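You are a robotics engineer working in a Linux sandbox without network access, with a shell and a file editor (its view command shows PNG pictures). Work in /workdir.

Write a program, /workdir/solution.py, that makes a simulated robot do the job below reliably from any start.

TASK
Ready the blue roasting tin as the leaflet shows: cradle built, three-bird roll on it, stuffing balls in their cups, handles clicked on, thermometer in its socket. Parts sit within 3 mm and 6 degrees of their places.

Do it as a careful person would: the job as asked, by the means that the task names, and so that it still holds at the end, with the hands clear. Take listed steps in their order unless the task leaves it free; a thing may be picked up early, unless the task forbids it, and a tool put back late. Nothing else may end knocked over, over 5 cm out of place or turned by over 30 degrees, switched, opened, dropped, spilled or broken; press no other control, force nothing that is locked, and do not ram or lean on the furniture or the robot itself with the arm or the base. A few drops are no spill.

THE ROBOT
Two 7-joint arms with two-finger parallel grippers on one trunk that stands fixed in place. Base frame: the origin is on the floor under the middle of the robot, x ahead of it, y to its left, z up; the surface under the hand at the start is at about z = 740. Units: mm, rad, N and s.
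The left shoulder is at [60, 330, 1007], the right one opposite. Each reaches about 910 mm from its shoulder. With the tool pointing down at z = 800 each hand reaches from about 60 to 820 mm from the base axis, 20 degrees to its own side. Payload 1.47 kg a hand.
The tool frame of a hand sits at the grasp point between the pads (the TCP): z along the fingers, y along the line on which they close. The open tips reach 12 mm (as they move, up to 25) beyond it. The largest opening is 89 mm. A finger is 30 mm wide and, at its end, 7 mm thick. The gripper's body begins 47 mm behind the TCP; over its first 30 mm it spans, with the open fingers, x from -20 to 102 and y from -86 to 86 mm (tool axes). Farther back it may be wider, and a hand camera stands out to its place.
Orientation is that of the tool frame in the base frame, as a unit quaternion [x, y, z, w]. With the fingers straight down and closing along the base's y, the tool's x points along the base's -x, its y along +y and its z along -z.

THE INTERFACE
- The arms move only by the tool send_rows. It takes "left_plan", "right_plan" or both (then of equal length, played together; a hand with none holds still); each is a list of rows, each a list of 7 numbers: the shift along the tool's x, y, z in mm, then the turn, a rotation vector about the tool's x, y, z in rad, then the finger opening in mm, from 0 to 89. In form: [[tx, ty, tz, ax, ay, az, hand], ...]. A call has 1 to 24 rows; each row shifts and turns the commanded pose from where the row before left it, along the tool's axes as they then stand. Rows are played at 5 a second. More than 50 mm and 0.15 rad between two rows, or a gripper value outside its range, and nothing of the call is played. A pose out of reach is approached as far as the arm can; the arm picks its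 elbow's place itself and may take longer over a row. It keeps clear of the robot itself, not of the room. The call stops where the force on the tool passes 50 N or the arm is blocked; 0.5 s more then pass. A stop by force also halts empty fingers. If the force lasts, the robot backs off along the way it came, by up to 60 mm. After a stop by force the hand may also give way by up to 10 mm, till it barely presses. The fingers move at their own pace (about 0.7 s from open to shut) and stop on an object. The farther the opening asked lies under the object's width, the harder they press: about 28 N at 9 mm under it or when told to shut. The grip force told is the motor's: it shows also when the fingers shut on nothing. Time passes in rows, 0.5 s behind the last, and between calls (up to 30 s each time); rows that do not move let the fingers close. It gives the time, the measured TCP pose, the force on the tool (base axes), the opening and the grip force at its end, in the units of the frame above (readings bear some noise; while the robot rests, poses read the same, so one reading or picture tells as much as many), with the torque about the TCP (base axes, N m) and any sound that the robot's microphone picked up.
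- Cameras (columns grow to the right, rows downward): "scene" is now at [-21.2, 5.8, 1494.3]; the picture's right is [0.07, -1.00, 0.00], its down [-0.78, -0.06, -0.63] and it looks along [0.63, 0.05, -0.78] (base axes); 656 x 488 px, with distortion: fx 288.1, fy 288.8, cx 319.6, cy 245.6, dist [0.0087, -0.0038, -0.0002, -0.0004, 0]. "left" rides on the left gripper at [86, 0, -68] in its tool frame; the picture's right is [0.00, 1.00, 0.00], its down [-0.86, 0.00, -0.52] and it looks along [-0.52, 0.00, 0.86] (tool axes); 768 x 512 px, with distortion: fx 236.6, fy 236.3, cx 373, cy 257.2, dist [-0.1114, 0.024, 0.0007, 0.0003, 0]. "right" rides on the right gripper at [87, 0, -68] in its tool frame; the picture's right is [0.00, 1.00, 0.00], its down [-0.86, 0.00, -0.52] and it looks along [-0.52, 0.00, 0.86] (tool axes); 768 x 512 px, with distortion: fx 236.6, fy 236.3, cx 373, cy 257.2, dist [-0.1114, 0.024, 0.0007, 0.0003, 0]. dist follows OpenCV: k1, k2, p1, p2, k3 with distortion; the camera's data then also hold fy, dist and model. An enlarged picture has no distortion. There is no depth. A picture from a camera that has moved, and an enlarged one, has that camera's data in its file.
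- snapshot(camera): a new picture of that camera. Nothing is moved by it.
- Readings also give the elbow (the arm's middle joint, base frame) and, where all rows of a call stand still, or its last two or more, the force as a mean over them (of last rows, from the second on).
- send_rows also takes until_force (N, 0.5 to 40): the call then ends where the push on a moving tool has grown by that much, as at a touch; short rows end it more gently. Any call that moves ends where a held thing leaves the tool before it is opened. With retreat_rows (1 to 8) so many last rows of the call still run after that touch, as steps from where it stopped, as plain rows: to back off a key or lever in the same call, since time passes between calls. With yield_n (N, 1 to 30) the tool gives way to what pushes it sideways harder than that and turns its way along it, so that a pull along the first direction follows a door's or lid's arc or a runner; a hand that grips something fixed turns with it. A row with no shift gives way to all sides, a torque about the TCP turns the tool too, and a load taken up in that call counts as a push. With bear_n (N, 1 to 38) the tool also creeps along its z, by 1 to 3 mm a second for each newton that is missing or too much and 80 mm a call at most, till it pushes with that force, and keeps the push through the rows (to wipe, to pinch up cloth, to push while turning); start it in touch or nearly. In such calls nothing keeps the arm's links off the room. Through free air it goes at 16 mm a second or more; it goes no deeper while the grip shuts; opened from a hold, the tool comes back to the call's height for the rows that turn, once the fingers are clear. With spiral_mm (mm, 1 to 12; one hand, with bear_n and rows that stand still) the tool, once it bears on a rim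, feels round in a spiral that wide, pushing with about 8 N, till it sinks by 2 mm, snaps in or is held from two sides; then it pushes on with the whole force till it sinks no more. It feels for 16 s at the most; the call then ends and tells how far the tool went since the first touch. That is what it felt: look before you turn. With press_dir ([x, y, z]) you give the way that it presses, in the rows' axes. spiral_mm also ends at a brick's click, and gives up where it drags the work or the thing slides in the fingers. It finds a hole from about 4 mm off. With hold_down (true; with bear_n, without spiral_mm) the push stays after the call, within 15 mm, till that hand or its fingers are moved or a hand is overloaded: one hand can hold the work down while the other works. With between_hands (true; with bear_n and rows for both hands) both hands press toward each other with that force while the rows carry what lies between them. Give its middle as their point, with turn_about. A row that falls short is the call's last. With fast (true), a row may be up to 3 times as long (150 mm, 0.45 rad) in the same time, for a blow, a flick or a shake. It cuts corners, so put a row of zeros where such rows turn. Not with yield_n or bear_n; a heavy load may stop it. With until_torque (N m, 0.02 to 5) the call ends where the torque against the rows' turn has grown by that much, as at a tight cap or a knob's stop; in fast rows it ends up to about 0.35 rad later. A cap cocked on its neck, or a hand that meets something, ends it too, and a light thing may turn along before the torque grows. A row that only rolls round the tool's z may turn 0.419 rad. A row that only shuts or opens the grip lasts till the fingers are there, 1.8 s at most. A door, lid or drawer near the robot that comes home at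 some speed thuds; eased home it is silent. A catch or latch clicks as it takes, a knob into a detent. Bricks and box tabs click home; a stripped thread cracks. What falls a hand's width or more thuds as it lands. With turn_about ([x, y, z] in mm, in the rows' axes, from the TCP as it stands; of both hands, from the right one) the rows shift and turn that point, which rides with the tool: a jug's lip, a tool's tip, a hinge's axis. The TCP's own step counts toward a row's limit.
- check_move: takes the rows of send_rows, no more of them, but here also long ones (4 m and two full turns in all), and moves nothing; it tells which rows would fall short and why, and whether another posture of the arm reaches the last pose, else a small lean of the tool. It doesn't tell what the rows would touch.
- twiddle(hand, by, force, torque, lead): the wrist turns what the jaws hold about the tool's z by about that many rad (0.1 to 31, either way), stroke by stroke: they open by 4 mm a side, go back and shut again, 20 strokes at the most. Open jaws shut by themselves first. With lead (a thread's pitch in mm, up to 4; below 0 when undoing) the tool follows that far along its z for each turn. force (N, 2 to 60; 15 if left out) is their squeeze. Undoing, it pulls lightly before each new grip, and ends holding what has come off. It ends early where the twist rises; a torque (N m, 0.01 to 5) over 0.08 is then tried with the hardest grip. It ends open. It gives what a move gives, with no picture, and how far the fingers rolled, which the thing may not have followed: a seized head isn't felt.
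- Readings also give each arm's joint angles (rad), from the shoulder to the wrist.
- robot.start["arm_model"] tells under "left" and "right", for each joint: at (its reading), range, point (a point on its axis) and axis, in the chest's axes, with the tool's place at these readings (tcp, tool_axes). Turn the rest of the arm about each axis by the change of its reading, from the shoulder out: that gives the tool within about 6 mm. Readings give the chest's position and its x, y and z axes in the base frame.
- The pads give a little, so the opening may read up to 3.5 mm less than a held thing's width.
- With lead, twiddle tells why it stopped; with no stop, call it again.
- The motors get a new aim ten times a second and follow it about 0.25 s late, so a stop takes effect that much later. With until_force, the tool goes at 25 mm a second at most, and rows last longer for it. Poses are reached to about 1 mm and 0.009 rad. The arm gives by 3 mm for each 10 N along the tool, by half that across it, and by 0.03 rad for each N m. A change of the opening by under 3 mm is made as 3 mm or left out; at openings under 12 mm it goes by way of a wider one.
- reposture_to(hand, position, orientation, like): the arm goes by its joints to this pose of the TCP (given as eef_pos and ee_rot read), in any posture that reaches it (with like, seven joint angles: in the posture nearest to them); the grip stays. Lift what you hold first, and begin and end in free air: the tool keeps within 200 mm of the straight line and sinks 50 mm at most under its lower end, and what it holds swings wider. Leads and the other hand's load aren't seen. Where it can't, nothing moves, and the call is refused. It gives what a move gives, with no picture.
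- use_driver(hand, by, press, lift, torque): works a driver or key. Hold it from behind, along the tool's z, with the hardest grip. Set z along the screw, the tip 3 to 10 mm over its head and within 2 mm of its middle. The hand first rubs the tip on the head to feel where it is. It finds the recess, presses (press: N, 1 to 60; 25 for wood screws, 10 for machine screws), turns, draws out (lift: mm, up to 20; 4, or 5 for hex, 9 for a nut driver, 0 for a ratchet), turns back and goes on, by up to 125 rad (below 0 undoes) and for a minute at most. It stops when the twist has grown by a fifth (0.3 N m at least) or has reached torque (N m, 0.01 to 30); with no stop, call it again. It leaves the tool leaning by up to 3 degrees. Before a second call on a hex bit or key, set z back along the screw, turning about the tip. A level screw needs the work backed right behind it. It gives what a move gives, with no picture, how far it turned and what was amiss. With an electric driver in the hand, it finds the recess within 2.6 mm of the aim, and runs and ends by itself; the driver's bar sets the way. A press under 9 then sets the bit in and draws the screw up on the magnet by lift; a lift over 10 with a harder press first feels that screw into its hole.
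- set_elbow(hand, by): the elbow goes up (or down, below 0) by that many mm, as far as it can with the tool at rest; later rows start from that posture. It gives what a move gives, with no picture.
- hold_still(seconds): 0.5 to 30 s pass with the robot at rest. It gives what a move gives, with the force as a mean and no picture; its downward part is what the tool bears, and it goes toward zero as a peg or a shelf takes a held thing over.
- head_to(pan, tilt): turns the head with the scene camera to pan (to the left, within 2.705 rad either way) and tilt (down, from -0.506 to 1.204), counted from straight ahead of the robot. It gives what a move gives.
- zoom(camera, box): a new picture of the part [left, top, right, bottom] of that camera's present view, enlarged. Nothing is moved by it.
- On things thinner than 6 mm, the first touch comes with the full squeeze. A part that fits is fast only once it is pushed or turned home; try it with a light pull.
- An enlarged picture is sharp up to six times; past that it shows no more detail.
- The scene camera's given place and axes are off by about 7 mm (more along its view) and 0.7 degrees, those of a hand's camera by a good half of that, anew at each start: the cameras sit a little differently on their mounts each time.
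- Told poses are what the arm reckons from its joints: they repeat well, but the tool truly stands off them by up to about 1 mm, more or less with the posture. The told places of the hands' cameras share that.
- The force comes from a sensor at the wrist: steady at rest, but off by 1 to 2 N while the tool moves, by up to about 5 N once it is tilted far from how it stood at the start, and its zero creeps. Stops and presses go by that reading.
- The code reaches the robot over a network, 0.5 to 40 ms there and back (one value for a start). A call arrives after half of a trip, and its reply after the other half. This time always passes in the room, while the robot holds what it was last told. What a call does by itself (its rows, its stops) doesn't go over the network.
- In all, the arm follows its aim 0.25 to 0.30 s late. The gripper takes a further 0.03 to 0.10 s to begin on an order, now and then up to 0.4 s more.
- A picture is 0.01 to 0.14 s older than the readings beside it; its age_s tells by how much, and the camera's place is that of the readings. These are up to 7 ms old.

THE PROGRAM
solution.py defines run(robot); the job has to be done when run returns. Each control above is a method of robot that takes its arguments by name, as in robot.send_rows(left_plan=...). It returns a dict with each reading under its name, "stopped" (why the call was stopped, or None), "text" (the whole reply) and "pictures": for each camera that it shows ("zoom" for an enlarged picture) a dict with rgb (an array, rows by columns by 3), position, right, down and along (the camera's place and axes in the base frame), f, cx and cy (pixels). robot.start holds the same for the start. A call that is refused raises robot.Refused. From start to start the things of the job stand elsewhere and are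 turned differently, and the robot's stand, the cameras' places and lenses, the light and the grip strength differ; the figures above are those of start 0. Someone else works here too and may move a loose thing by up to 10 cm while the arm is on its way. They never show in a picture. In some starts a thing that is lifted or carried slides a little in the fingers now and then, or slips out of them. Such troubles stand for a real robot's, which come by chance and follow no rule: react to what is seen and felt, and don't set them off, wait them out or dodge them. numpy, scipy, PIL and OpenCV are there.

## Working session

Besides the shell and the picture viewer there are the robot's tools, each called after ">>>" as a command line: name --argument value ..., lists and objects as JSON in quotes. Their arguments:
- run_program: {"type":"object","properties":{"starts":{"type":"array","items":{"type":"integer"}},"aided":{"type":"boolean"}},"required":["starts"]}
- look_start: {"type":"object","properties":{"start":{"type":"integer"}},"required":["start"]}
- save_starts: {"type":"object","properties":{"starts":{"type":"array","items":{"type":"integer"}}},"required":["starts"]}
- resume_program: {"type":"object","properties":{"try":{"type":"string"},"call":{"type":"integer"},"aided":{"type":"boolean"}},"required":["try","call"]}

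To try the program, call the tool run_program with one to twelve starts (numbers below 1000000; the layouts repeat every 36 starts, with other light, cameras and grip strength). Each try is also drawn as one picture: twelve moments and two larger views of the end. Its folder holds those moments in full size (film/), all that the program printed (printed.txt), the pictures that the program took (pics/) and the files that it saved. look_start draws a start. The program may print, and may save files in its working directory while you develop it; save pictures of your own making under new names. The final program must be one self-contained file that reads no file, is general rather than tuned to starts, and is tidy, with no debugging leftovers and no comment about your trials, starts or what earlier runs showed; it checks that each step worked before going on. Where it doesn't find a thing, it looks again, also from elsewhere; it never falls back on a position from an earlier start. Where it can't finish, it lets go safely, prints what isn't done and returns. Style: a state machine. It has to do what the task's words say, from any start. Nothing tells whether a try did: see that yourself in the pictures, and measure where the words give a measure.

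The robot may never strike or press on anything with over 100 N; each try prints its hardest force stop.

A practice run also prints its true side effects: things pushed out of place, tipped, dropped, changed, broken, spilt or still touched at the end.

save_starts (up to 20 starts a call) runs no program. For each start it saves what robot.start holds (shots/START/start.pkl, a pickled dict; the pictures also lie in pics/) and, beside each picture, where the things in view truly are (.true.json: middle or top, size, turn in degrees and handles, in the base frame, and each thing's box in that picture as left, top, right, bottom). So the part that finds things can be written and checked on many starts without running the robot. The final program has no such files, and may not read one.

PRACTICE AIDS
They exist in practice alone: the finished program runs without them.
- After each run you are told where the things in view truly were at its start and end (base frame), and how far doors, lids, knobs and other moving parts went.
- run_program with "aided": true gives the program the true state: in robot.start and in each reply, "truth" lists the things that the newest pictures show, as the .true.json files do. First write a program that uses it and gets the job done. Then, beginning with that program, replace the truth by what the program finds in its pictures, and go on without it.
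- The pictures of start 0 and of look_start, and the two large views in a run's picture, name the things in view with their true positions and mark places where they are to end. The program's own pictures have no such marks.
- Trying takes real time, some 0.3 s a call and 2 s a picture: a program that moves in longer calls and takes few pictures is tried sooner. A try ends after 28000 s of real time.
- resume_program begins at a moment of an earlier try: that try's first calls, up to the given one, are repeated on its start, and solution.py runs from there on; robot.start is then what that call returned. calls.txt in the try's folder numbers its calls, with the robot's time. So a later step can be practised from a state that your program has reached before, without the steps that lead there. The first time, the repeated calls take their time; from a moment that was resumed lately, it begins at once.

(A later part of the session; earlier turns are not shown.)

```bash
cd /workdir; cat dev/rollgrips.py; python3 dev/rollgrips.py 040 042 053 060 064 2>&1 | cut -c1-230
```

```text
import glob,re,sys,numpy as np
for f in sorted(sum((glob.glob(f'/workdir/runs/{a}_*/log.txt') for a in sys.argv[1:]),[])):
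    L=open(f).read().split('\n'); kind=None; i=0; st=None; rec=None
    for i,l in enumerate(L):
        m=re.match(r'move (\w+) (\w+) \((\S+) (\S+) (\S+) yaw (\S+) z (\S+) (\S+) (\S+)\)',l)
        if m: kind=m.group(2); mv=m
        if l.startswith('== '): st=l[3:]
        if kind!='roll': continue
        if l=='== GRASP': rec=[]; head='%s %s (%.0f,%.0f) lean %2.0f'%(f.split('/')[3].replace('_start','s'),mv.group(1)[0],float(mv.group(3)),float(mv.group(4)),np.degrees(np.arccos(min(1,-float(mv.group(9))))))
        m=re.search(r'F \[(.*?)\].*gap (\S+) (\S+) q \[.*?\](.*)',l)
        if m and rec is not None:
            F=np.array(m.group(1).split(),float); g=float(m.group(2))
            if st=='GRASP' and g>60: F0=F
            if g<56: rec.append('%s%.1f/%s'%(st[0],g,m.group(3))+('[%.1f %.1f]'%(np.linalg.norm((F-F0)[:2]),(F-F0)[2]) if st=='GRASP' and len(rec)==0 else '')+('!' if 'left the tool' in m.group(4) else ''))
        if l.startswith('placed roll') and rec is not None:
            z=[x for x in L[i-2:i] if 'fit roll' in x]; zz=re.search(r'\(\S+ \S+ (\S+) ',z[-1]).group(1) if z else '-'
            print(head,' '.join(rec[:3]+rec[-1:]),'z',zz); rec=None
040s0 r (734,-253) lean  0 G47.2/5.1[0.4 2.1] G47.2/5.9 L46.8/5.0 S46.8/4.9 z 804.7
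040s1 l (625,-142) lean 15 G47.6/7.0[1.0 3.2] G47.6/7.0 L47.3/6.0 S47.3/6.0 z 801.7
040s11 r (730,-191) lean  0 G47.1/5.5[0.7 2.6] G47.1/5.3 L46.7/5.3 S47.1/4.8 z 804.1
040s12 r (629,-238) lean  0 G47.2/5.7[0.9 2.4] G47.2/5.9 L46.8/4.8 S46.8/4.7 z 801.8
040s16 l (676,-138) lean 18 G47.1/7.1[0.5 2.1] G47.1/7.1 L46.8/6.6 S46.8/6.4 z 802.2
040s17 l (626,-140) lean 10 G47.5/6.8[0.9 1.9] G47.5/6.5 L47.3/5.9 S47.3/5.7 z 801.4
040s2 r (633,-241) lean  0 G46.8/6.0[0.9 2.2] G46.8/6.3 L46.3/5.5 S46.3/5.8 z 802.4
040s5 r (635,-244) lean  0 G47.2/7.1[1.5 2.6] G46.8/6.3 L46.8/6.1 S46.8/5.0 z 804.8
040s7 l (676,-89) lean 15 G47.2/7.3[0.3 1.9] G47.2/7.7 L46.8/6.6 S46.8/5.9 z 804.5
040s7 l (549,174) lean  0 G46.4/6.9[0.3 0.2] G46.4/7.1 L46.4/5.7 S46.4/6.3 z 801.3
040s9 r (679,-240) lean  0 G47.3/5.4[0.3 2.3] G47.6/5.8 L47.3/5.0 S47.3/5.3 z 804.3
042s10 r (631,-187) lean  5 G47.2/6.1[0.2 2.7] G47.2/6.0 L47.2/5.7 S47.2/6.2 z 801.8
042s13 r (632,-242) lean  0 G46.8/6.6[2.0 2.1] G46.8/7.2 L46.3/5.2 S46.3/5.3 z 804.5
042s15 r (630,-189) lean  0 G47.7/6.3[0.9 2.7] G47.7/5.7 L47.2/5.2 S47.2/5.2 z 804.3
042s3 l (625,-140) lean 10 G47.6/6.6[1.1 1.5] G47.6/5.9 L47.3/5.3 S47.3/5.9 z 801.1
042s4 r (633,-245) lean  0 G47.2/6.0[0.4 2.3] G47.2/6.4 L46.8/5.5 S47.2/4.7 z 801.7
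042s6 r (700,-177) lean  9 G47.2/6.2[1.5 2.3] G47.2/5.5 L46.8/4.8 S46.8/5.1 z 803.7
042s8 r (680,-240) lean  0 G47.1/5.5[0.3 2.7] G47.1/6.1 L46.7/4.7 S46.7/5.6 z 804.4
053s18 l (630,-90) lean  5 G47.9/7.4[0.9 3.0] G47.6/5.7 L47.3/5.6 S47.3/5.0 z 804.3
053s19 l (724,-135) lean 28 G47.5/6.7[1.0 1.7] G47.5/6.5 L46.8/6.0 S46.8/6.2 z 803.4
053s20 r (631,-249) lean  0 G47.1/5.8[0.8 1.7] G47.1/4.9 L46.7/5.2 S46.7/5.3 z 803.4
053s22 r (634,-190) lean  0 G47.2/6.1[0.3 2.6] G47.2/5.2 L47.2/4.6 S47.2/5.0 z 802.9
053s23 r (630,-189) lean  0 G47.3/6.3[0.2 2.3] G46.9/7.2 L46.4/5.7 S46.4/6.0 z 802.9
053s24 l (614,-140) lean 10 G47.5/6.6[0.2 2.0] G46.9/6.5 G46.9/6.4 S46.9/5.9 z 803.8
053s25 r (729,-243) lean  0 G47.2/5.9[0.1 2.3] G47.2/6.2 L46.7/5.5 S46.7/5.4 z 805.0
053s26 l (677,-140) lean 18 G47.5/6.6[0.2 1.6] G47.5/6.2 L47.3/5.2 S47.3/6.0 z 802.8
053s26 l (615,158) lean  0 G47.3/4.9[0.3 0.5] G47.3/4.9 L47.3/5.1 S47.3/4.7 z 801.5
060s27 l (627,-136) lean 10 G47.7/6.8[0.6 1.7] G47.7/7.2 L47.2/6.0 S47.2/6.1 z 804.4
060s28 r (632,-243) lean  0 G47.2/5.7[0.5 1.4] G47.2/5.6 L46.8/4.9 S46.8/5.0 z 803.7
060s29 r (678,-237) lean  0 G47.3/6.2[0.1 1.7] G47.3/5.6 L46.8/5.0 S46.8/5.1 z 804.4
060s30 r (750,-236) lean 10 G47.2/6.3[1.4 2.9] G47.2/6.3 L46.8/5.0 S46.8/5.3 z 804.4
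060s31 l (676,-90) lean 15 G48.0/6.3[0.3 1.8] G48.0/6.2 L47.6/5.5 S47.2/5.0 z 802.6
060s32 l (640,-104) lean 11 G47.6/6.6[0.3 2.0] G47.6/6.8 L47.2/6.1 S47.2/5.9 z 802.4
060s32 l (340,299) lean  5 G47.2/6.3[1.5 3.1] G47.2/5.8 L47.2/5.3 S46.9/4.9 z 801.2
060s33 r (630,-190) lean  0 G46.8/5.6[0.6 2.5] G46.8/5.7 L46.8/5.0 S46.8/5.5 z 803.8
060s34 r (679,-189) lean  0 G47.4/6.0[0.1 2.8] G47.4/6.1 L46.6/5.1 S46.6/5.5 z 801.6
060s35 l (689,-79) lean 15 G46.8/8.6[1.8 2.1] G46.5/7.6 L46.0/5.7 S46.0/5.9! z 800.9
060s35 l (545,227) lean  0 G46.8/4.6[0.4 0.7] G46.8/4.6 L46.5/4.1 S46.8/4.1 z 801.1
060s35 l (322,180) lean 11 G45.2/8.8[0.7 3.7] G46.0/2.6! G46.0/2.2 S41.5/4.9 z 798.8
064s36 r (735,-254) lean  0 G47.1/5.7[0.7 2.3] G47.1/5.1 L46.7/5.4 S46.7/5.5 z 804.0
064s37 l (625,-135) lean 10 G46.8/8.1[1.6 2.6] G46.8/8.4 L46.4/6.1 S46.4/6.4 z 800.8
064s40 r (629,-240) lean  0 G46.0/7.7[0.6 2.2] G46.4/6.8 L46.4/5.8 S46.4/6.3 z 803.1
064s49 r (628,-240) lean  0 G46.9/5.9[0.6 2.8] G46.9/6.5 L46.5/6.4 S46.5/5.7 z 801.4
064s56 r (635,-254) lean  0 G46.9/6.3[0.6 2.4] G46.9/6.7 L46.5/6.0 S46.5/5.8 z 804.1
064s59 r (630,-190) lean  0 G47.3/6.2[0.4 2.4] G47.3/5.2 L46.7/4.7 S46.7/5.6 z 801.8
064s64 r (630,-240) lean  0 G47.3/6.2[0.5 2.1] G46.7/6.8 L46.4/5.4 S46.4/5.1 z 803.2
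064s69 r (630,-190) lean  0 G47.6/6.3[0.3 2.1] G47.6/5.5 L47.2/3.9 S47.2/5.6 z 804.2
064s70 r (680,-189) lean  0 G47.2/6.0[0.4 2.2] G47.2/6.2 L46.8/4.4 S46.8/4.9 z 801.5
064s71 l (702,-82) lean 17 G46.4/4.9[0.2 0.4] G46.4/3.8 G48.8/12.2 S44.9/4.2! z 799.5
```

```bash
cd /workdir; echo 'def run(robot): pass' > solution.py; n=$(grep -n "move .* roll" runs/064_start71/log.txt | head -1 | cut -d: -f1); tail -n +$n runs/064_start71/log.txt | grep -A1 "^== " | grep -v "^--" | paste - - | grep checkpoint | cut -c1-70; sed -n '266,280p' runs/064_start71/calls.txt | cut -c1-150
```

```text
== RECOVER	checkpoint 33 call 274
== INSPECT	checkpoint 34 call 276
== CHOOSE	checkpoint 35 call 281
== CHOOSE	checkpoint 36 call 289
== CHOOSE	checkpoint 37 call 299
checkpoint 38 call 299	== AIM
checkpoint 39 call 314	== CHOOSE
checkpoint 40 call 317	== AIM
checkpoint 41 call 332	== CARRY
checkpoint 42 call 336	== SEAT
checkpoint 43 call 339	== RELEASE
checkpoint 44 call 345	== CHECK
checkpoint 45 call 351	== CHOOSE
checkpoint 46 call 351	== AIM
checkpoint 47 call 374	== SEAT
checkpoint 48 call 377	== RELEASE
checkpoint 49 call 379	== CHOOSE
checkpoint 50 call 382	== AIM
checkpoint 51 call 406	== RECOVER
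checkpoint 52 call 407	== INSPECT
checkpoint 53 call 409	== CHOOSE
checkpoint 54 call 414	== SEARCH
checkpoint 55 call 424	== SEARCH
checkpoint 56 call 434	== RECOVER
checkpoint 57 call 434	== SURVEY
checkpoint 58 call 443	== AIM
checkpoint 59 call 460	== CARRY
checkpoint 60 call 465	== SEAT
checkpoint 61 call 467	== RELEASE
checkpoint 62 call 469	== CHOOSE
checkpoint 63 call 472	== AIM
checkpoint 64 call 487	== FINISH
checkpoint 65 call 489	
266 452.0 s zoom
267 454.5 s send_rows
268 454.6 s zoom
269 457.6 s send_rows
270 459.1 s send_rows
271 459.9 s send_rows
272 460.0 s zoom
273 462.5 s send_rows
274 463.3 s send_rows
275 465.8 s send_rows
276 466.6 s send_rows
277 469.1 s send_rows
278 471.7 s send_rows
279 471.7 s zoom
280 473.8 s send_rows
```

>>> resume_program --try "064_start71" --call 276

```text
start 71: the program ran to its end; ended at 467 s after 0 calls; force stops 0; side effects: roast roll broken; picture: runs/065_start71/film.png
truly, at the start (base frame, mm): blue roasting tin middle [543.0, 227.0, 758.0], turned -175.0 degrees; cradle frame middle [524.0, 448.0, 791.0], turned -89.0 degrees; cradle frame middle [525.0, 400.0, 791.0], turned -89.0 degrees; cradle rod middle [662.0, 523.0, 759.0], turned -99.0 degrees; cradle rod middle [693.0, 518.0, 759.0], turned -99.0 degrees; cradle rod middle [725.0, 514.0, 759.0], turned -99.0 degrees; cradle rod middle [757.0, 509.0, 759.0], turned -99.0 degrees; cradle rod middle [788.0, 504.0, 759.0], turned -99.0 degrees; three-bird roll middle [694.0, -85.0, 772.0], turned -86.0 degrees; stuffing ball middle [558.0, -70.0, 759.0], turned -156.0 degrees; stuffing ball middle [368.0, 32.0, 755.0], turned -89.0 degrees; stuffing ball middle [882.0, -36.0, 755.0], turned -38.0 degrees; stuffing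 ball middle [540.0, -140.0, 759.0], turned -171.0 degrees; stuffing ball middle [764.0, 225.0, 755.0], turned -93.0 degrees; stuffing ball middle [401.0, -186.0, 755.0], turned -66.0 degrees; stuffing ball middle [859.0, -95.0, 755.0], turned -29.0 degrees
truly, at the end (base frame, mm): blue roasting tin middle [543.0, 227.0, 758.0], turned -175.0 degrees; cradle frame middle [449.0, 218.0, 787.0], turned -175.0 degrees; cradle frame middle [638.0, 237.0, 787.0], turned -175.0 degrees; cradle rod middle [542.0, 227.0, 770.0], turned -174.0 degrees; cradle rod middle [545.0, 206.0, 780.0], turned -175.0 degrees; cradle rod middle [541.0, 248.0, 780.0], turned -175.0 degrees; cradle rod middle [547.0, 186.0, 786.0], turned -174.0 degrees; cradle rod middle [539.0, 269.0, 786.0], turned -174.0 degrees; three-bird roll middle [703.0, -83.0, 772.0], turned -86.0 degrees; stuffing ball middle [558.0, -70.0, 759.0], turned -156.0 degrees; stuffing ball middle [368.0, 32.0, 755.0], turned -89.0 degrees; stuffing ball middle [882.0, -36.0, 755.0], turned -38.0 degrees; stuffing ball middle [540.0, -140.0, 759.0], turned -171.0 degrees; stuffing ball middle [764.0, 225.0, 755.0], turned -93.0 degrees; stuffing ball middle [401.0, -186.0, 755.0], turned -66.0 degrees; stuffing ball middle [859.0, -95.0, 755.0], turned -29.0 degrees
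```

>>> resume_program --try "064_start71" --call 272

```text
start 71: the program ran to its end; ended at 460 s after 0 calls; force stops 0; side effects: roast roll is still touched; picture: runs/066_start71/film.png
truly, at the start (base frame, mm): blue roasting tin middle [543.0, 227.0, 758.0], turned -175.0 degrees; cradle frame middle [524.0, 448.0, 791.0], turned -89.0 degrees; cradle frame middle [525.0, 400.0, 791.0], turned -89.0 degrees; cradle rod middle [662.0, 523.0, 759.0], turned -99.0 degrees; cradle rod middle [693.0, 518.0, 759.0], turned -99.0 degrees; cradle rod middle [725.0, 514.0, 759.0], turned -99.0 degrees; cradle rod middle [757.0, 509.0, 759.0], turned -99.0 degrees; cradle rod middle [788.0, 504.0, 759.0], turned -99.0 degrees; three-bird roll middle [694.0, -85.0, 772.0], turned -86.0 degrees; stuffing ball middle [558.0, -70.0, 759.0], turned -156.0 degrees; stuffing ball middle [368.0, 32.0, 755.0], turned -89.0 degrees; stuffing ball middle [882.0, -36.0, 755.0], turned -38.0 degrees; stuffing ball middle [540.0, -140.0, 759.0], turned -171.0 degrees; stuffing ball middle [764.0, 225.0, 755.0], turned -93.0 degrees; stuffing ball middle [401.0, -186.0, 755.0], turned -66.0 degrees; stuffing ball middle [859.0, -95.0, 755.0], turned -29.0 degrees
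truly, at the end (base frame, mm): blue roasting tin middle [543.0, 227.0, 758.0], turned -175.0 degrees; cradle frame middle [449.0, 218.0, 787.0], turned -175.0 degrees; cradle frame middle [638.0, 237.0, 787.0], turned -175.0 degrees; cradle rod middle [542.0, 227.0, 770.0], turned -174.0 degrees; cradle rod middle [545.0, 206.0, 780.0], turned -175.0 degrees; cradle rod middle [541.0, 248.0, 780.0], turned -175.0 degrees; cradle rod middle [547.0, 186.0, 786.0], turned -174.0 degrees; cradle rod middle [539.0, 269.0, 786.0], turned -174.0 degrees; three-bird roll middle [695.0, -85.0, 771.0], turned -86.0 degrees; stuffing ball middle [558.0, -70.0, 759.0], turned -156.0 degrees; stuffing ball middle [368.0, 32.0, 755.0], turned -89.0 degrees; stuffing ball middle [882.0, -36.0, 755.0], turned -38.0 degrees; stuffing ball middle [540.0, -140.0, 759.0], turned -171.0 degrees; stuffing ball middle [764.0, 225.0, 755.0], turned -93.0 degrees; stuffing ball middle [401.0, -186.0, 755.0], turned -66.0 degrees; stuffing ball middle [859.0, -95.0, 755.0], turned -29.0 degrees
```

```bash
cd /workdir; grep -l "LOST roll" runs/*/printed.txt runs/*/log.txt 2>/dev/null | sed 's/.printed.txt\|.log.txt//' | sort -u | tr '\n' ' '; echo; cat runs/060_start32/printed.txt; n=$(grep -n "move .* roll" runs/060_start32/log.txt | head -1 | cut -d: -f1); tail -n +$n runs/060_start32/log.txt | grep -v "zoom\|^play\|in view\|checkpoint\|  fit " | sed 's/ q \[[^]]*\]//; s/ e \[[^]]*\]//' | cut -c1-190 | head -48
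```

```text
runs/030_start7 runs/042_start14 runs/042_start6 runs/053_start24 runs/060_start32 runs/064_start71 
slid frame [-0.4  0.  -0.9 -0.  -0.8 -0. ]
slid rod [ 1.2  0.   1.4  0.  -2.1  0. ]
slid rod [ 0.7 -0.   0.5 -0.  -1.3 -0. ]
setback in CARRY the arm was stopped on its way
LOST roll [499.  19. 900.] 293
slid roll [ 0.2  0.   0.2  0.  -0.8  0. ]
slid roll [-1.6 -0.  -0.1  0.  -4.4  0. ]
setback in CHECK the roll doesn't sit right
setback in AIM the ball isn't where it was
move right roll (628.8 -188.8 786.0 yaw 89.8 z 0.000 -0.000 -1.000) -> (436.1 116.6 817.1 yaw 6.8 z 0.000 -0.000 -1.000) True
== AIM
    l t 461.9 [ 520.48  199.6  1099.7 ] F [ 0.2 -0.5 -0.3] M [0.07 0.02 0.01] gap 16.1 0.1  
    l t 463.7 [ 229.39  360.1  1199.8 ] F [ 0.1 -0.5 -0.5] M [0.07 0.   0.  ] gap 16.1 0.0  
    r t 466.2 [ 520.07 -200.94 1100.78] F [-0.5 -0.2 -0.1] M [ 0.04 -0.08 -0.01] gap 88.9 0.1  
    r t 469.7 [ 591.29 -194.92  985.89] F [-0.5 -0.1 -0.2] M [ 0.04 -0.07  0.  ] gap 70.0 0.1  
    r t 472.2 [ 674.14 -188.83  856.28] F [-0.6 -0.1  0. ] M [ 0.02 -0.08 -0.01] gap 70.0 0.0  
    r t 474.1 [ 628.74 -188.73  855.58] F [-0.5 -0.1 -0.2] M [ 0.03 -0.07 -0.01] gap 70.0 0.1  
== GRASP
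    r t 476.6 [ 629.14 -187.33  817.58] F [-0.5 -0.1 -0.3] M [ 0.03 -0.07 -0.01] gap 70.0 0.0  
    r t 479.6 [ 629.44 -187.13  785.78] F [-0.4 -0.1 -0.1] M [ 0.03 -0.06  0.  ] gap 70.0 0.1  
    r t 480.7 [ 629.84 -186.93  786.48] F [-0.6 -0.1  2.1] M [ 0.02 -0.07 -0.01] gap 47.2 6.3  
    r t 481.5 [ 629.84 -186.93  786.48] F [-0.1  0.1  2.3] M [ 0.05 -0.07  0.  ] gap 47.2 5.9  
held [-0.46 -0.36  0.88  0.   -0.   -0.1 ]
  in hand [-1.41  0.19  1.52  0.    0.61 -0.18]
== LIFT
    r t 483.4 [ 628.74 -187.83  836.08] F [-0.5  0.1 -4.2] M [ 0.01 -0.07 -0.01] gap 46.9 5.0  
  in hand [-1.49  0.19  1.7   0.    0.55 -0.18]
  in hand [-1.5   0.19  1.68  0.    0.53 -0.18]
  slid? [0.77 0.78 0.78]
== CARRY
    r t 487.7 [537.58 -43.48 899.78] F [-0.4 -0.3 -4.3] M [ 0.06 -0.07 -0.01] gap 46.9 4.6  
    r t 489.2 [498.6   19.23 900.09] F [-0.5 -0.4 -0.2] M [ 0.07 -0.08 -0.01] gap 44.8 0.2 stopped in row 5 (right hand): the held thing left the tool; the commanded pose is now the measured
SETBACK the arm was stopped on its way
== RECOVER
    r t 490.0 [498.6   19.23 900.09] F [-0.5 -0.4 -0.1] M [ 0.07 -0.07 -0.01] gap 44.8 0.0  
LOST roll
== INSPECT
    r t 492.0 [499.98 140.1  917.18] F [-0.5 -0.1 -0.2] M [ 0.04 -0.08 -0.01] gap 44.8 0.1  
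    r t 494.0 [398.47 130.93 917.69] F [-0.3 -0.1 -0.1] M [ 0.03 -0.05 -0.01] gap 44.8 0.1  
== CHOOSE
== SEARCH
    r t 497.4 [489.47  58.09 933.49] F [-0.6 -0.3  0. ] M [ 0.06 -0.08  0.  ] gap 88.9 0.0  
    r t 499.7 [507.41  51.92 934.18] F [-0.5 -0.2 -0.2] M [ 0.05 -0.06 -0.01] gap 88.9 0.2  
    r t 502.1 [529.49  45.06 933.79] F [-0.3 -0.4 -0.2] M [ 0.07 -0.05  0.  ] gap 88.9 0.0  
    r t 504.3 [532.08  25.31 933.59] F [-0.4 -0.3 -0.1] M [ 0.06 -0.06  0.  ] gap 88.9 0.1  
    r t 506.6 [533.97   2.16 933.79] F [ 0.  -0.3  0.1] M [0.05 0.   0.  ] gap 88.9 0.0  
searching [498.6   19.23 740.  ] [100, 101, 102]
strays roll [('(642.8 -105.1 776.4 yaw 54.1 z -0.024 -0.039 0.999)', 0.46), ('(628.8 -125.0 774.6 yaw 56.7 z -0.087 -0.114 0.990)', 0.31)]
strays ball [('(420.7 -18.1 754.9 yaw 0.0 z 0.000 0.000 1.000)', 1.0), ('(657.7 -65.7 755.2 yaw 0.0 z 0.000 0.000 1.000)', 0.67), ('(674.6 -40.6 755.3 yaw 0.0 z 0.000 0.000 1.000)', 0.63), (
== CHOOSE
== CONFIRM
    r t 524.0 [568.48 -27.79 928.69] F [-0.6 -0.3 -0.3] M [ 0.06 -0.08 -0.01] gap 88.9 0.0  
    r t 526.6 [608.47 -62.38 921.59] F [-0.4 -0.2 -0.2] M [ 0.05 -0.05  0.  ] gap 88.9 0.0  
    r t 529.0 [642.55 -92.14 916.09] F [-0.5 -0.2 -0.1] M [ 0.03 -0.07 -0.01] gap 88.9 0.1  
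    r t 531.2 [647.66 -95.55 915.99] F [-0.4 -0.1 -0.3] M [ 0.04 -0.07 -0.01] gap 88.9 0.2  
    r t 533.6 [ 654.19 -100.33  916.39] F [-0.6 -0.1 -0.1] M [ 0.02 -0.08  0.  ] gap 88.9 0.0  
    r t 535.8 [ 653.24 -106.77  916.29] F [-0.5 -0.2 -0.2] M [ 0.03 -0.07 -0.01] gap 88.9 0.1  
```

```bash
cd /workdir; ls -lt --time-style=+%H:%M dev | awk '{print $6,$7}' | tr '\n' ';'; echo; grep -l "ROLL\|roll" dev/e_*.py dev/x_*.py | grep -v x_resume
```

```text
 ;04:23 mc.py;04:08 plantest2.py;04:03 x_resume.py;04:03 e_reach.py;03:51 layouts.pkl;03:42 e_none.py;03:42 rollgrips.py;03:14 v.py;01:20 x_cfg.py;01:20 x_drop2.py;01:03 x_stop2.py;00:57 e_top.py;00:42 hookwhy.py;00:38 knob2.py;00:37 knob.py;23:58 g3.py;23:50 e_film.py;23:48 e_one.py;23:44 g2.py;23:44 e_two.py;23:35 gv.py;23:35 e_var.py;23:22 e_roll.py;23:21 grips.py;23:11 x_roll2.py;22:29 balltest.py;22:29 balltest2.py;22:26 ballpics.py;22:18 x_balls.py;22:18 balls.py;21:31 x_slide.py;21:22 synth.py;21:19 why.py;21:15 track.py;21:10 x_pinch.py;20:34 pinches.py;19:32 findtest.py;19:26 x_elbow.py;18:46 grasps.py;18:43 camoff.py;18:40 errs2.py;18:39 srch.py;17:06 x_drop.py;16:55 cams.pkl;16:55 fingfit.py;16:46 x_fing.py;16:23 errs.py;16:03 x_fix.py;16:01 plantest.py;15:59 swivel.py;15:44 fk.py;15:42 x_handle.py;15:34 tinset.pkl;15:34 tinset.py;15:31 fits.py;15:22 x_roll.py;15:20 mkresume.py;15:13 lg.py;15:07 parfit.py;14:59 world5.pkl;14:59 world10.pkl;14:58 world4.pkl;14:58 world9.pkl;14:58 world3.pkl;14:58 world8.pkl;14:58 world7.pkl;14:58 world1.pkl;14:57 world6.pkl;14:57 world0.pkl;14:45 ed.py;14:40 mkworld.py;14:15 x_survey.py;14:00 fit_rest.py;14:00 mount2L.npy;14:00 mount13R.npy;14:00 mount13L.npy;14:00 fit_tin3.py;13:57 fit_frame.py;13:56 fit_tin2.py;13:54 fit_tin.py;13:51 cat.py;13:51 sheet.py;13:49 x_base.py;13:46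 u.py;
dev/e_var.py
dev/x_base.py
dev/x_drop.py
dev/x_pinch.py
```

```bash
cd /workdir && wc -l src/*.py && grep -v "zoom\|^play\|in view\|checkpoint" runs/064_start49/log.txt | sed 's/ q \[[^]]*\]//; s/ e \[[^]]*\]//' | grep -n -i "handle" | head -80 | cut -c1-220
```

```text
    82 src/10_geom.py
    47 src/15_dev.py
   128 src/20_shape.py
   128 src/25_parts.py
   187 src/27_kinds.py
   210 src/30_picture.py
   205 src/35_find.py
   162 src/40_arm.py
   185 src/50_hand.py
   265 src/60_world.py
   314 src/70_plan.py
   606 src/80_job.py
  2519 total
62:handle red [0.86, 0.83]
63:  found handle (361.2 444.6 747.5 yaw 167.6 z 0.000 0.000 1.000)
64:  found handle (398.6 362.1 747.5 yaw 2.4 z 0.000 0.000 1.000)
859:move left handle (398.6 362.1 772.5 yaw 2.4 z 0.000 -0.000 -1.000) -> (564.5 -35.6 857.7 yaw -0.1 z -0.000 -0.000 -1.000) True
866:  fit handle (398.5 360.9 748.8 yaw 2.1 z -0.003 -0.003 1.000) moved [-0.16 -1.21  1.29  0.14 -0.15 -0.34] proof 0.88
867:  fit handle (398.5 360.9 748.8 yaw 2.1 z -0.003 -0.008 1.000) moved [-0.15 -1.2   1.32  0.42 -0.21 -0.35] proof 0.88
870:  fit handle (398.5 360.5 748.8 yaw 2.1 z -0.003 -0.003 1.000) moved [ 0.03 -0.34 -0.   -0.   -0.    0.05] proof 0.9
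874:  fit handle (397.9 360.8 748.3 yaw 2.0 z -0.003 -0.001 1.000) moved [-0.61 -0.05 -0.57  0.   -0.03 -0.15] proof 0.83
878:  fit handle (397.2 360.6 798.0 yaw 2.0 z 0.021 -0.001 1.000) moved [-0.17  0.   -0.37  0.    1.31  0.  ] proof 0.75
880:  fit handle (397.1 360.6 797.4 yaw 2.0 z -0.016 -0.002 1.000) moved [-0.18  0.   -0.99 -0.   -0.8   0.  ] proof 0.76
890:  fit handle (564.1 -36.5 884.9 yaw -0.3 z -0.022 0.004 1.000) moved [ 0.48  0.    1.33 -0.   -1.21  0.  ] proof 0.69
892:  fit handle (564.1 -36.5 885.3 yaw -0.3 z -0.022 0.004 1.000) moved [ 0.55  0.    1.68 -0.   -1.17  0.  ] proof 0.68
920:  fit handle (564.3 -35.5 826.7 yaw -1.1 z 0.000 0.000 1.000) moved [-0.42 -0.15  0.    0.    0.   -0.86] proof 0.73
921:  fit handle (564.9 -36.0 828.9 yaw -1.3 z -0.010 0.025 1.000) moved [ 0.16 -0.58  2.17 -1.41 -0.59 -0.98] proof 0.75
922:placed handle [-0.42 -0.15  0.    0.    0.   -0.86]
924:move left handle (417.0 426.7 773.3 yaw -12.4 z -0.514 0.291 -0.807) -> (364.4 86.7 773.3 yaw -60.0 z -0.132 0.576 -0.807) False
928:  fit handle (360.0 443.3 748.3 yaw 167.4 z 0.005 0.001 1.000) moved [ 0.89  1.51  0.78  0.11 -0.28 -0.18] proof 0.87
929:  fit handle (360.0 443.3 748.3 yaw 167.4 z 0.006 0.002 1.000) moved [ 0.91  1.51  0.78  0.19 -0.3  -0.17] proof 0.87
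932:  fit handle (359.7 443.4 748.3 yaw 167.4 z 0.005 0.001 1.000) moved [ 0.29 -0.05  0.   -0.   -0.    0.01] proof 0.82
937:  fit handle (361.7 445.0 750.0 yaw -17.0 z -0.034 -0.134 0.990) moved [ 1.09  2.3   1.29 -0.13 -0.2   1.02] proof 0.59
941:  fit handle (363.4 444.1 799.9 yaw -17.1 z -0.039 -0.129 0.991) moved [ 2.86 -0.   -0.05 -0.   -0.62  0.  ] proof 0.61
943:  fit handle (361.9 446.5 786.3 yaw -18.6 z -0.219 -0.072 0.973) moved [  0.87   0.   -13.74  -0.   -11.51   0.  ] proof 0.73
951:  fit handle (337.6 63.0 801.4 yaw 91.1 z -0.002 -0.041 0.999) moved [ 1.62 -0.   -1.99 -0.   -2.08  0.  ] proof 0.82
953:  fit handle (337.6 63.1 801.4 yaw 91.1 z -0.002 -0.041 0.999) moved [ 1.78  0.   -1.99 -0.   -2.08  0.  ] proof 0.79
962:  fit handle (340.9 60.0 817.2 yaw -83.2 z -0.143 0.193 0.971) moved [ 0.15  0.   -0.08 -0.   -0.02  0.  ] proof 0.85
964:  fit handle (340.9 60.0 817.2 yaw -83.2 z -0.143 0.193 0.971) moved [ 0.15  0.   -0.08  0.   -0.02  0.  ] proof 0.85
976:move left handle (336.3 60.7 787.3 yaw -83.1 z 0.126 -0.018 -0.992) -> (570.0 154.6 857.3 yaw -0.3 z -0.174 0.001 -0.985) True
980:  fit handle (328.0 63.1 759.7 yaw -89.1 z -0.152 0.192 0.970) moved [ -4.49 -11.23  -0.59   0.4   -0.14  -4.68] proof 0.44
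981:  fit handle (346.7 60.7 754.0 yaw -87.5 z -0.315 -0.008 0.949) moved [-1.55  6.12 -9.2  10.8  10.5  -5.63] proof 0.32
985:  fit handle (328.2 63.9 759.5 yaw -88.4 z -0.152 0.192 0.970) moved [-0.82  0.14  0.    0.   -0.    0.73] proof 0.47
991:SETBACK the fingers missed the handle
1000:move left handle (324.6 59.2 784.1 yaw -86.1 z 0.137 0.155 -0.978) -> (574.2 154.6 856.2 yaw -0.3 z -0.342 0.002 -0.940) True
1006:  fit handle (326.1 66.1 757.0 yaw -89.7 z -0.152 0.193 0.969) moved [-3.53 -2.19 -1.74  0.   -0.05 -0.62] proof 0.42
1007:  fit handle (326.9 57.5 753.8 yaw -87.9 z 0.033 0.028 0.999) moved [  4.32  -2.22  -6.58 -10.36   9.86   0.6 ] proof 0.53
1011:  fit handle (328.8 58.6 753.7 yaw -87.3 z 0.033 0.028 0.999) moved [-1.03  1.94  0.   -0.   -0.    0.66] proof 0.51
1015:  fit handle (327.9 58.6 753.8 yaw -87.7 z 0.034 0.034 0.999) moved [-0.92  0.99 -0.03 -0.03 -0.38  0.1 ] proof 0.43
1019:  fit handle (327.5 58.9 803.6 yaw -87.6 z 0.033 0.038 0.999) moved [-0.04 -0.   -0.71  0.   -0.27 -0.  ] proof 0.33
1020:  fit handle (326.8 61.5 788.3 yaw -88.3 z 0.045 -0.295 0.954) moved [ -3.2   -0.   -15.91   0.    19.1   -0.  ] proof 0.33
1030:  fit handle (565.6 154.5 883.4 yaw -0.4 z -0.016 -0.000 1.000) moved [ 0.38 -0.    0.21 -0.   -0.67  0.  ] proof 0.28
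1031:  fit handle (558.2 154.6 869.0 yaw -0.4 z 0.310 -0.002 0.951) moved [ -7.01  -0.   -14.14   0.    18.3   -0.  ] proof 0.3
1033:SETBACK the handle isn't where it was in the fingers
1042:  fit handle (339.2 141.0 797.4 yaw -29.7 z -0.006 0.004 1.000) moved [-0.07  0.   -0.53 -0.    0.17  0.  ] proof 0.32
1043:  fit handle (336.5 142.6 780.9 yaw -29.7 z 0.277 -0.158 0.948) moved [ -3.45  -0.   -16.95   0.    19.18  -0.  ] proof 0.32
1054:move left handle (343.7 137.9 779.6 yaw -29.8 z -0.144 0.084 -0.986) -> (569.8 154.5 857.3 yaw -0.3 z -0.174 0.001 -0.985) True
1058:  fit handle (339.1 139.9 752.4 yaw -29.0 z -0.014 0.005 1.000) moved [-0.8  -0.57 -2.56  0.08 -0.46  0.84] proof 0.48
1059:  fit handle (338.4 140.5 750.7 yaw -29.9 z -0.042 -0.064 0.997) moved [-1.69 -0.43 -4.27  4.31  0.11 -0.09] proof 0.58
1063:  fit handle (338.3 140.5 750.7 yaw -29.8 z -0.042 -0.064 0.997) moved [-0.08  0.05 -0.    0.    0.    0.03] proof 0.37
1065:SETBACK the handle isn't where it was
1077:strays handle [('(338.4 141.6 748.6 yaw 150.1 z 0.498 0.867 -0.014)', 0.82)]
1079:move left handle (348.1 156.2 774.5 yaw -29.9 z -0.076 0.043 -0.996) -> (333.8 74.4 774.5 yaw -29.9 z -0.076 0.043 -0.996) False
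1084:  fit handle (338.2 141.0 750.1 yaw 150.2 z 0.497 0.868 -0.021) moved [-0.09  1.56 -0.63  0.41  0.1  -0.06] proof 0.83
1085:  fit handle (338.2 141.0 750.4 yaw 150.2 z 0.496 0.867 -0.038) moved [-0.12  1.82 -0.6   1.38  0.12  0.19] proof 0.81
1088:  fit handle (338.3 140.9 750.2 yaw 150.3 z 0.495 0.869 -0.021) moved [-0.13  0.   -0.03  0.    0.11  0.  ] proof 0.87
1096:handle red [0.59]
1097:  found handle (314.1 68.2 747.5 yaw 148.0 z 0.000 0.000 1.000)
1099:move left handle (317.8 65.9 772.1 yaw -32.0 z -0.147 0.092 -0.985) -> (569.8 154.5 857.3 yaw -0.3 z -0.174 0.001 -0.985) True
1104:  fit handle (313.4 68.9 746.0 yaw 147.4 z -0.004 -0.006 1.000) moved [ 0.94 -0.16 -1.54 -0.42 -0.02 -0.59] proof 0.52
1105:  fit handle (314.8 67.8 747.3 yaw 146.7 z -0.096 -0.075 0.993) moved [-0.8   0.04 -0.2  -6.59  2.35 -1.19] proof 0.55
1108:  fit handle (307.8 70.7 746.0 yaw 147.5 z -0.004 -0.006 1.000) moved [ 5.68  1.46  0.   -0.   -0.    0.13] proof 0.46
1110:SETBACK the handle isn't where it was
1122:strays handle [('(314.4 67.7 747.7 yaw 147.4 z 0.538 0.843 -0.002)', 0.83)]
1124:move left handle (253.0 107.0 773.8 yaw -122.6 z -0.073 0.047 -0.996) -> (322.9 62.3 773.8 yaw -122.6 z -0.073 0.047 -0.996) False
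1128:  fit handle (313.4 67.0 750.2 yaw 147.7 z 0.534 0.845 -0.005) moved [ 0.51  2.43 -1.09  0.16  0.29  0.42] proof 0.83
1129:  fit handle (313.1 66.8 750.8 yaw 148.0 z 0.530 0.848 -0.002) moved [ 0.65  3.09 -1.42  0.01  0.6   1.17] proof 0.83
1132:  fit handle (313.4 67.2 750.2 yaw 147.8 z 0.534 0.846 -0.005) moved [ 0.09  0.    0.07  0.    0.05 -0.  ] proof 0.81
1142:handle red [0.6]
1143:  found handle (383.6 24.9 747.5 yaw 147.9 z 0.000 0.000 1.000)
1145:move right handle (387.3 22.6 772.1 yaw 147.9 z -0.147 0.092 -0.985) -> (561.1 154.5 857.3 yaw -0.3 z 0.174 -0.001 -0.985) True
1152:  fit handle (383.0 23.8 745.2 yaw 147.8 z 0.004 0.005 1.000) moved [-0.06  1.22 -2.29  0.36 -0.03 -0.05] proof 0.62
1153:  fit handle (384.0 24.7 749.7 yaw 147.9 z 0.039 0.069 0.997) moved [-0.39 -0.04  2.23  4.55  0.2  -0.01] proof 0.67
1156:  fit handle (383.8 24.6 745.2 yaw 148.7 z 0.004 0.005 1.000) moved [-0.23 -1.01  0.    0.   -0.    0.84] proof 0.55
1160:  fit handle (383.2 23.1 742.3 yaw 147.9 z -0.003 0.013 1.000) moved [-0.65  0.16 -2.85 -0.02  0.61  0.  ] proof 0.6
1164:  fit handle (382.9 22.9 789.7 yaw 147.9 z -0.009 0.016 1.000) moved [-0.01 -0.   -2.85  0.    0.37 -0.  ] proof 0.61
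1166:  fit handle (382.9 22.9 789.3 yaw 147.9 z -0.007 0.014 1.000) moved [-0.02  0.   -3.29  0.    0.24 -0.  ] proof 0.61
1171:  fit handle (339.0 -160.4 791.7 yaw 120.0 z -0.005 0.019 1.000) moved [-0.01  0.   -2.7   0.    0.43  0.  ] proof 0.61
1173:  fit handle (339.0 -160.4 791.2 yaw 120.0 z -0.003 0.016 1.000) moved [-0.02  0.   -3.17  0.    0.24  0.  ] proof 0.61
1185:move right handle (342.2 -163.6 770.6 yaw 120.0 z -0.090 0.148 -0.985) -> (560.4 154.4 857.3 yaw -0.1 z 0.174 -0.000 -0.985) True
1189:  fit handle (339.1 -161.1 745.8 yaw 119.9 z 0.010 0.005 1.000) moved [-0.56  1.3  -0.18  0.42 -0.08 -0.1 ] proof 0.6
1190:  fit handle (339.6 -161.0 748.2 yaw 121.1 z 0.055 0.095 0.994) moved [-0.74  0.8   2.17  5.25  3.05  0.93] proof 0.66
1193:  fit handle (340.6 -160.4 745.8 yaw 120.0 z 0.010 0.005 1.000) moved [-0.17 -1.63  0.   -0.    0.    0.1 ] proof 0.49
```

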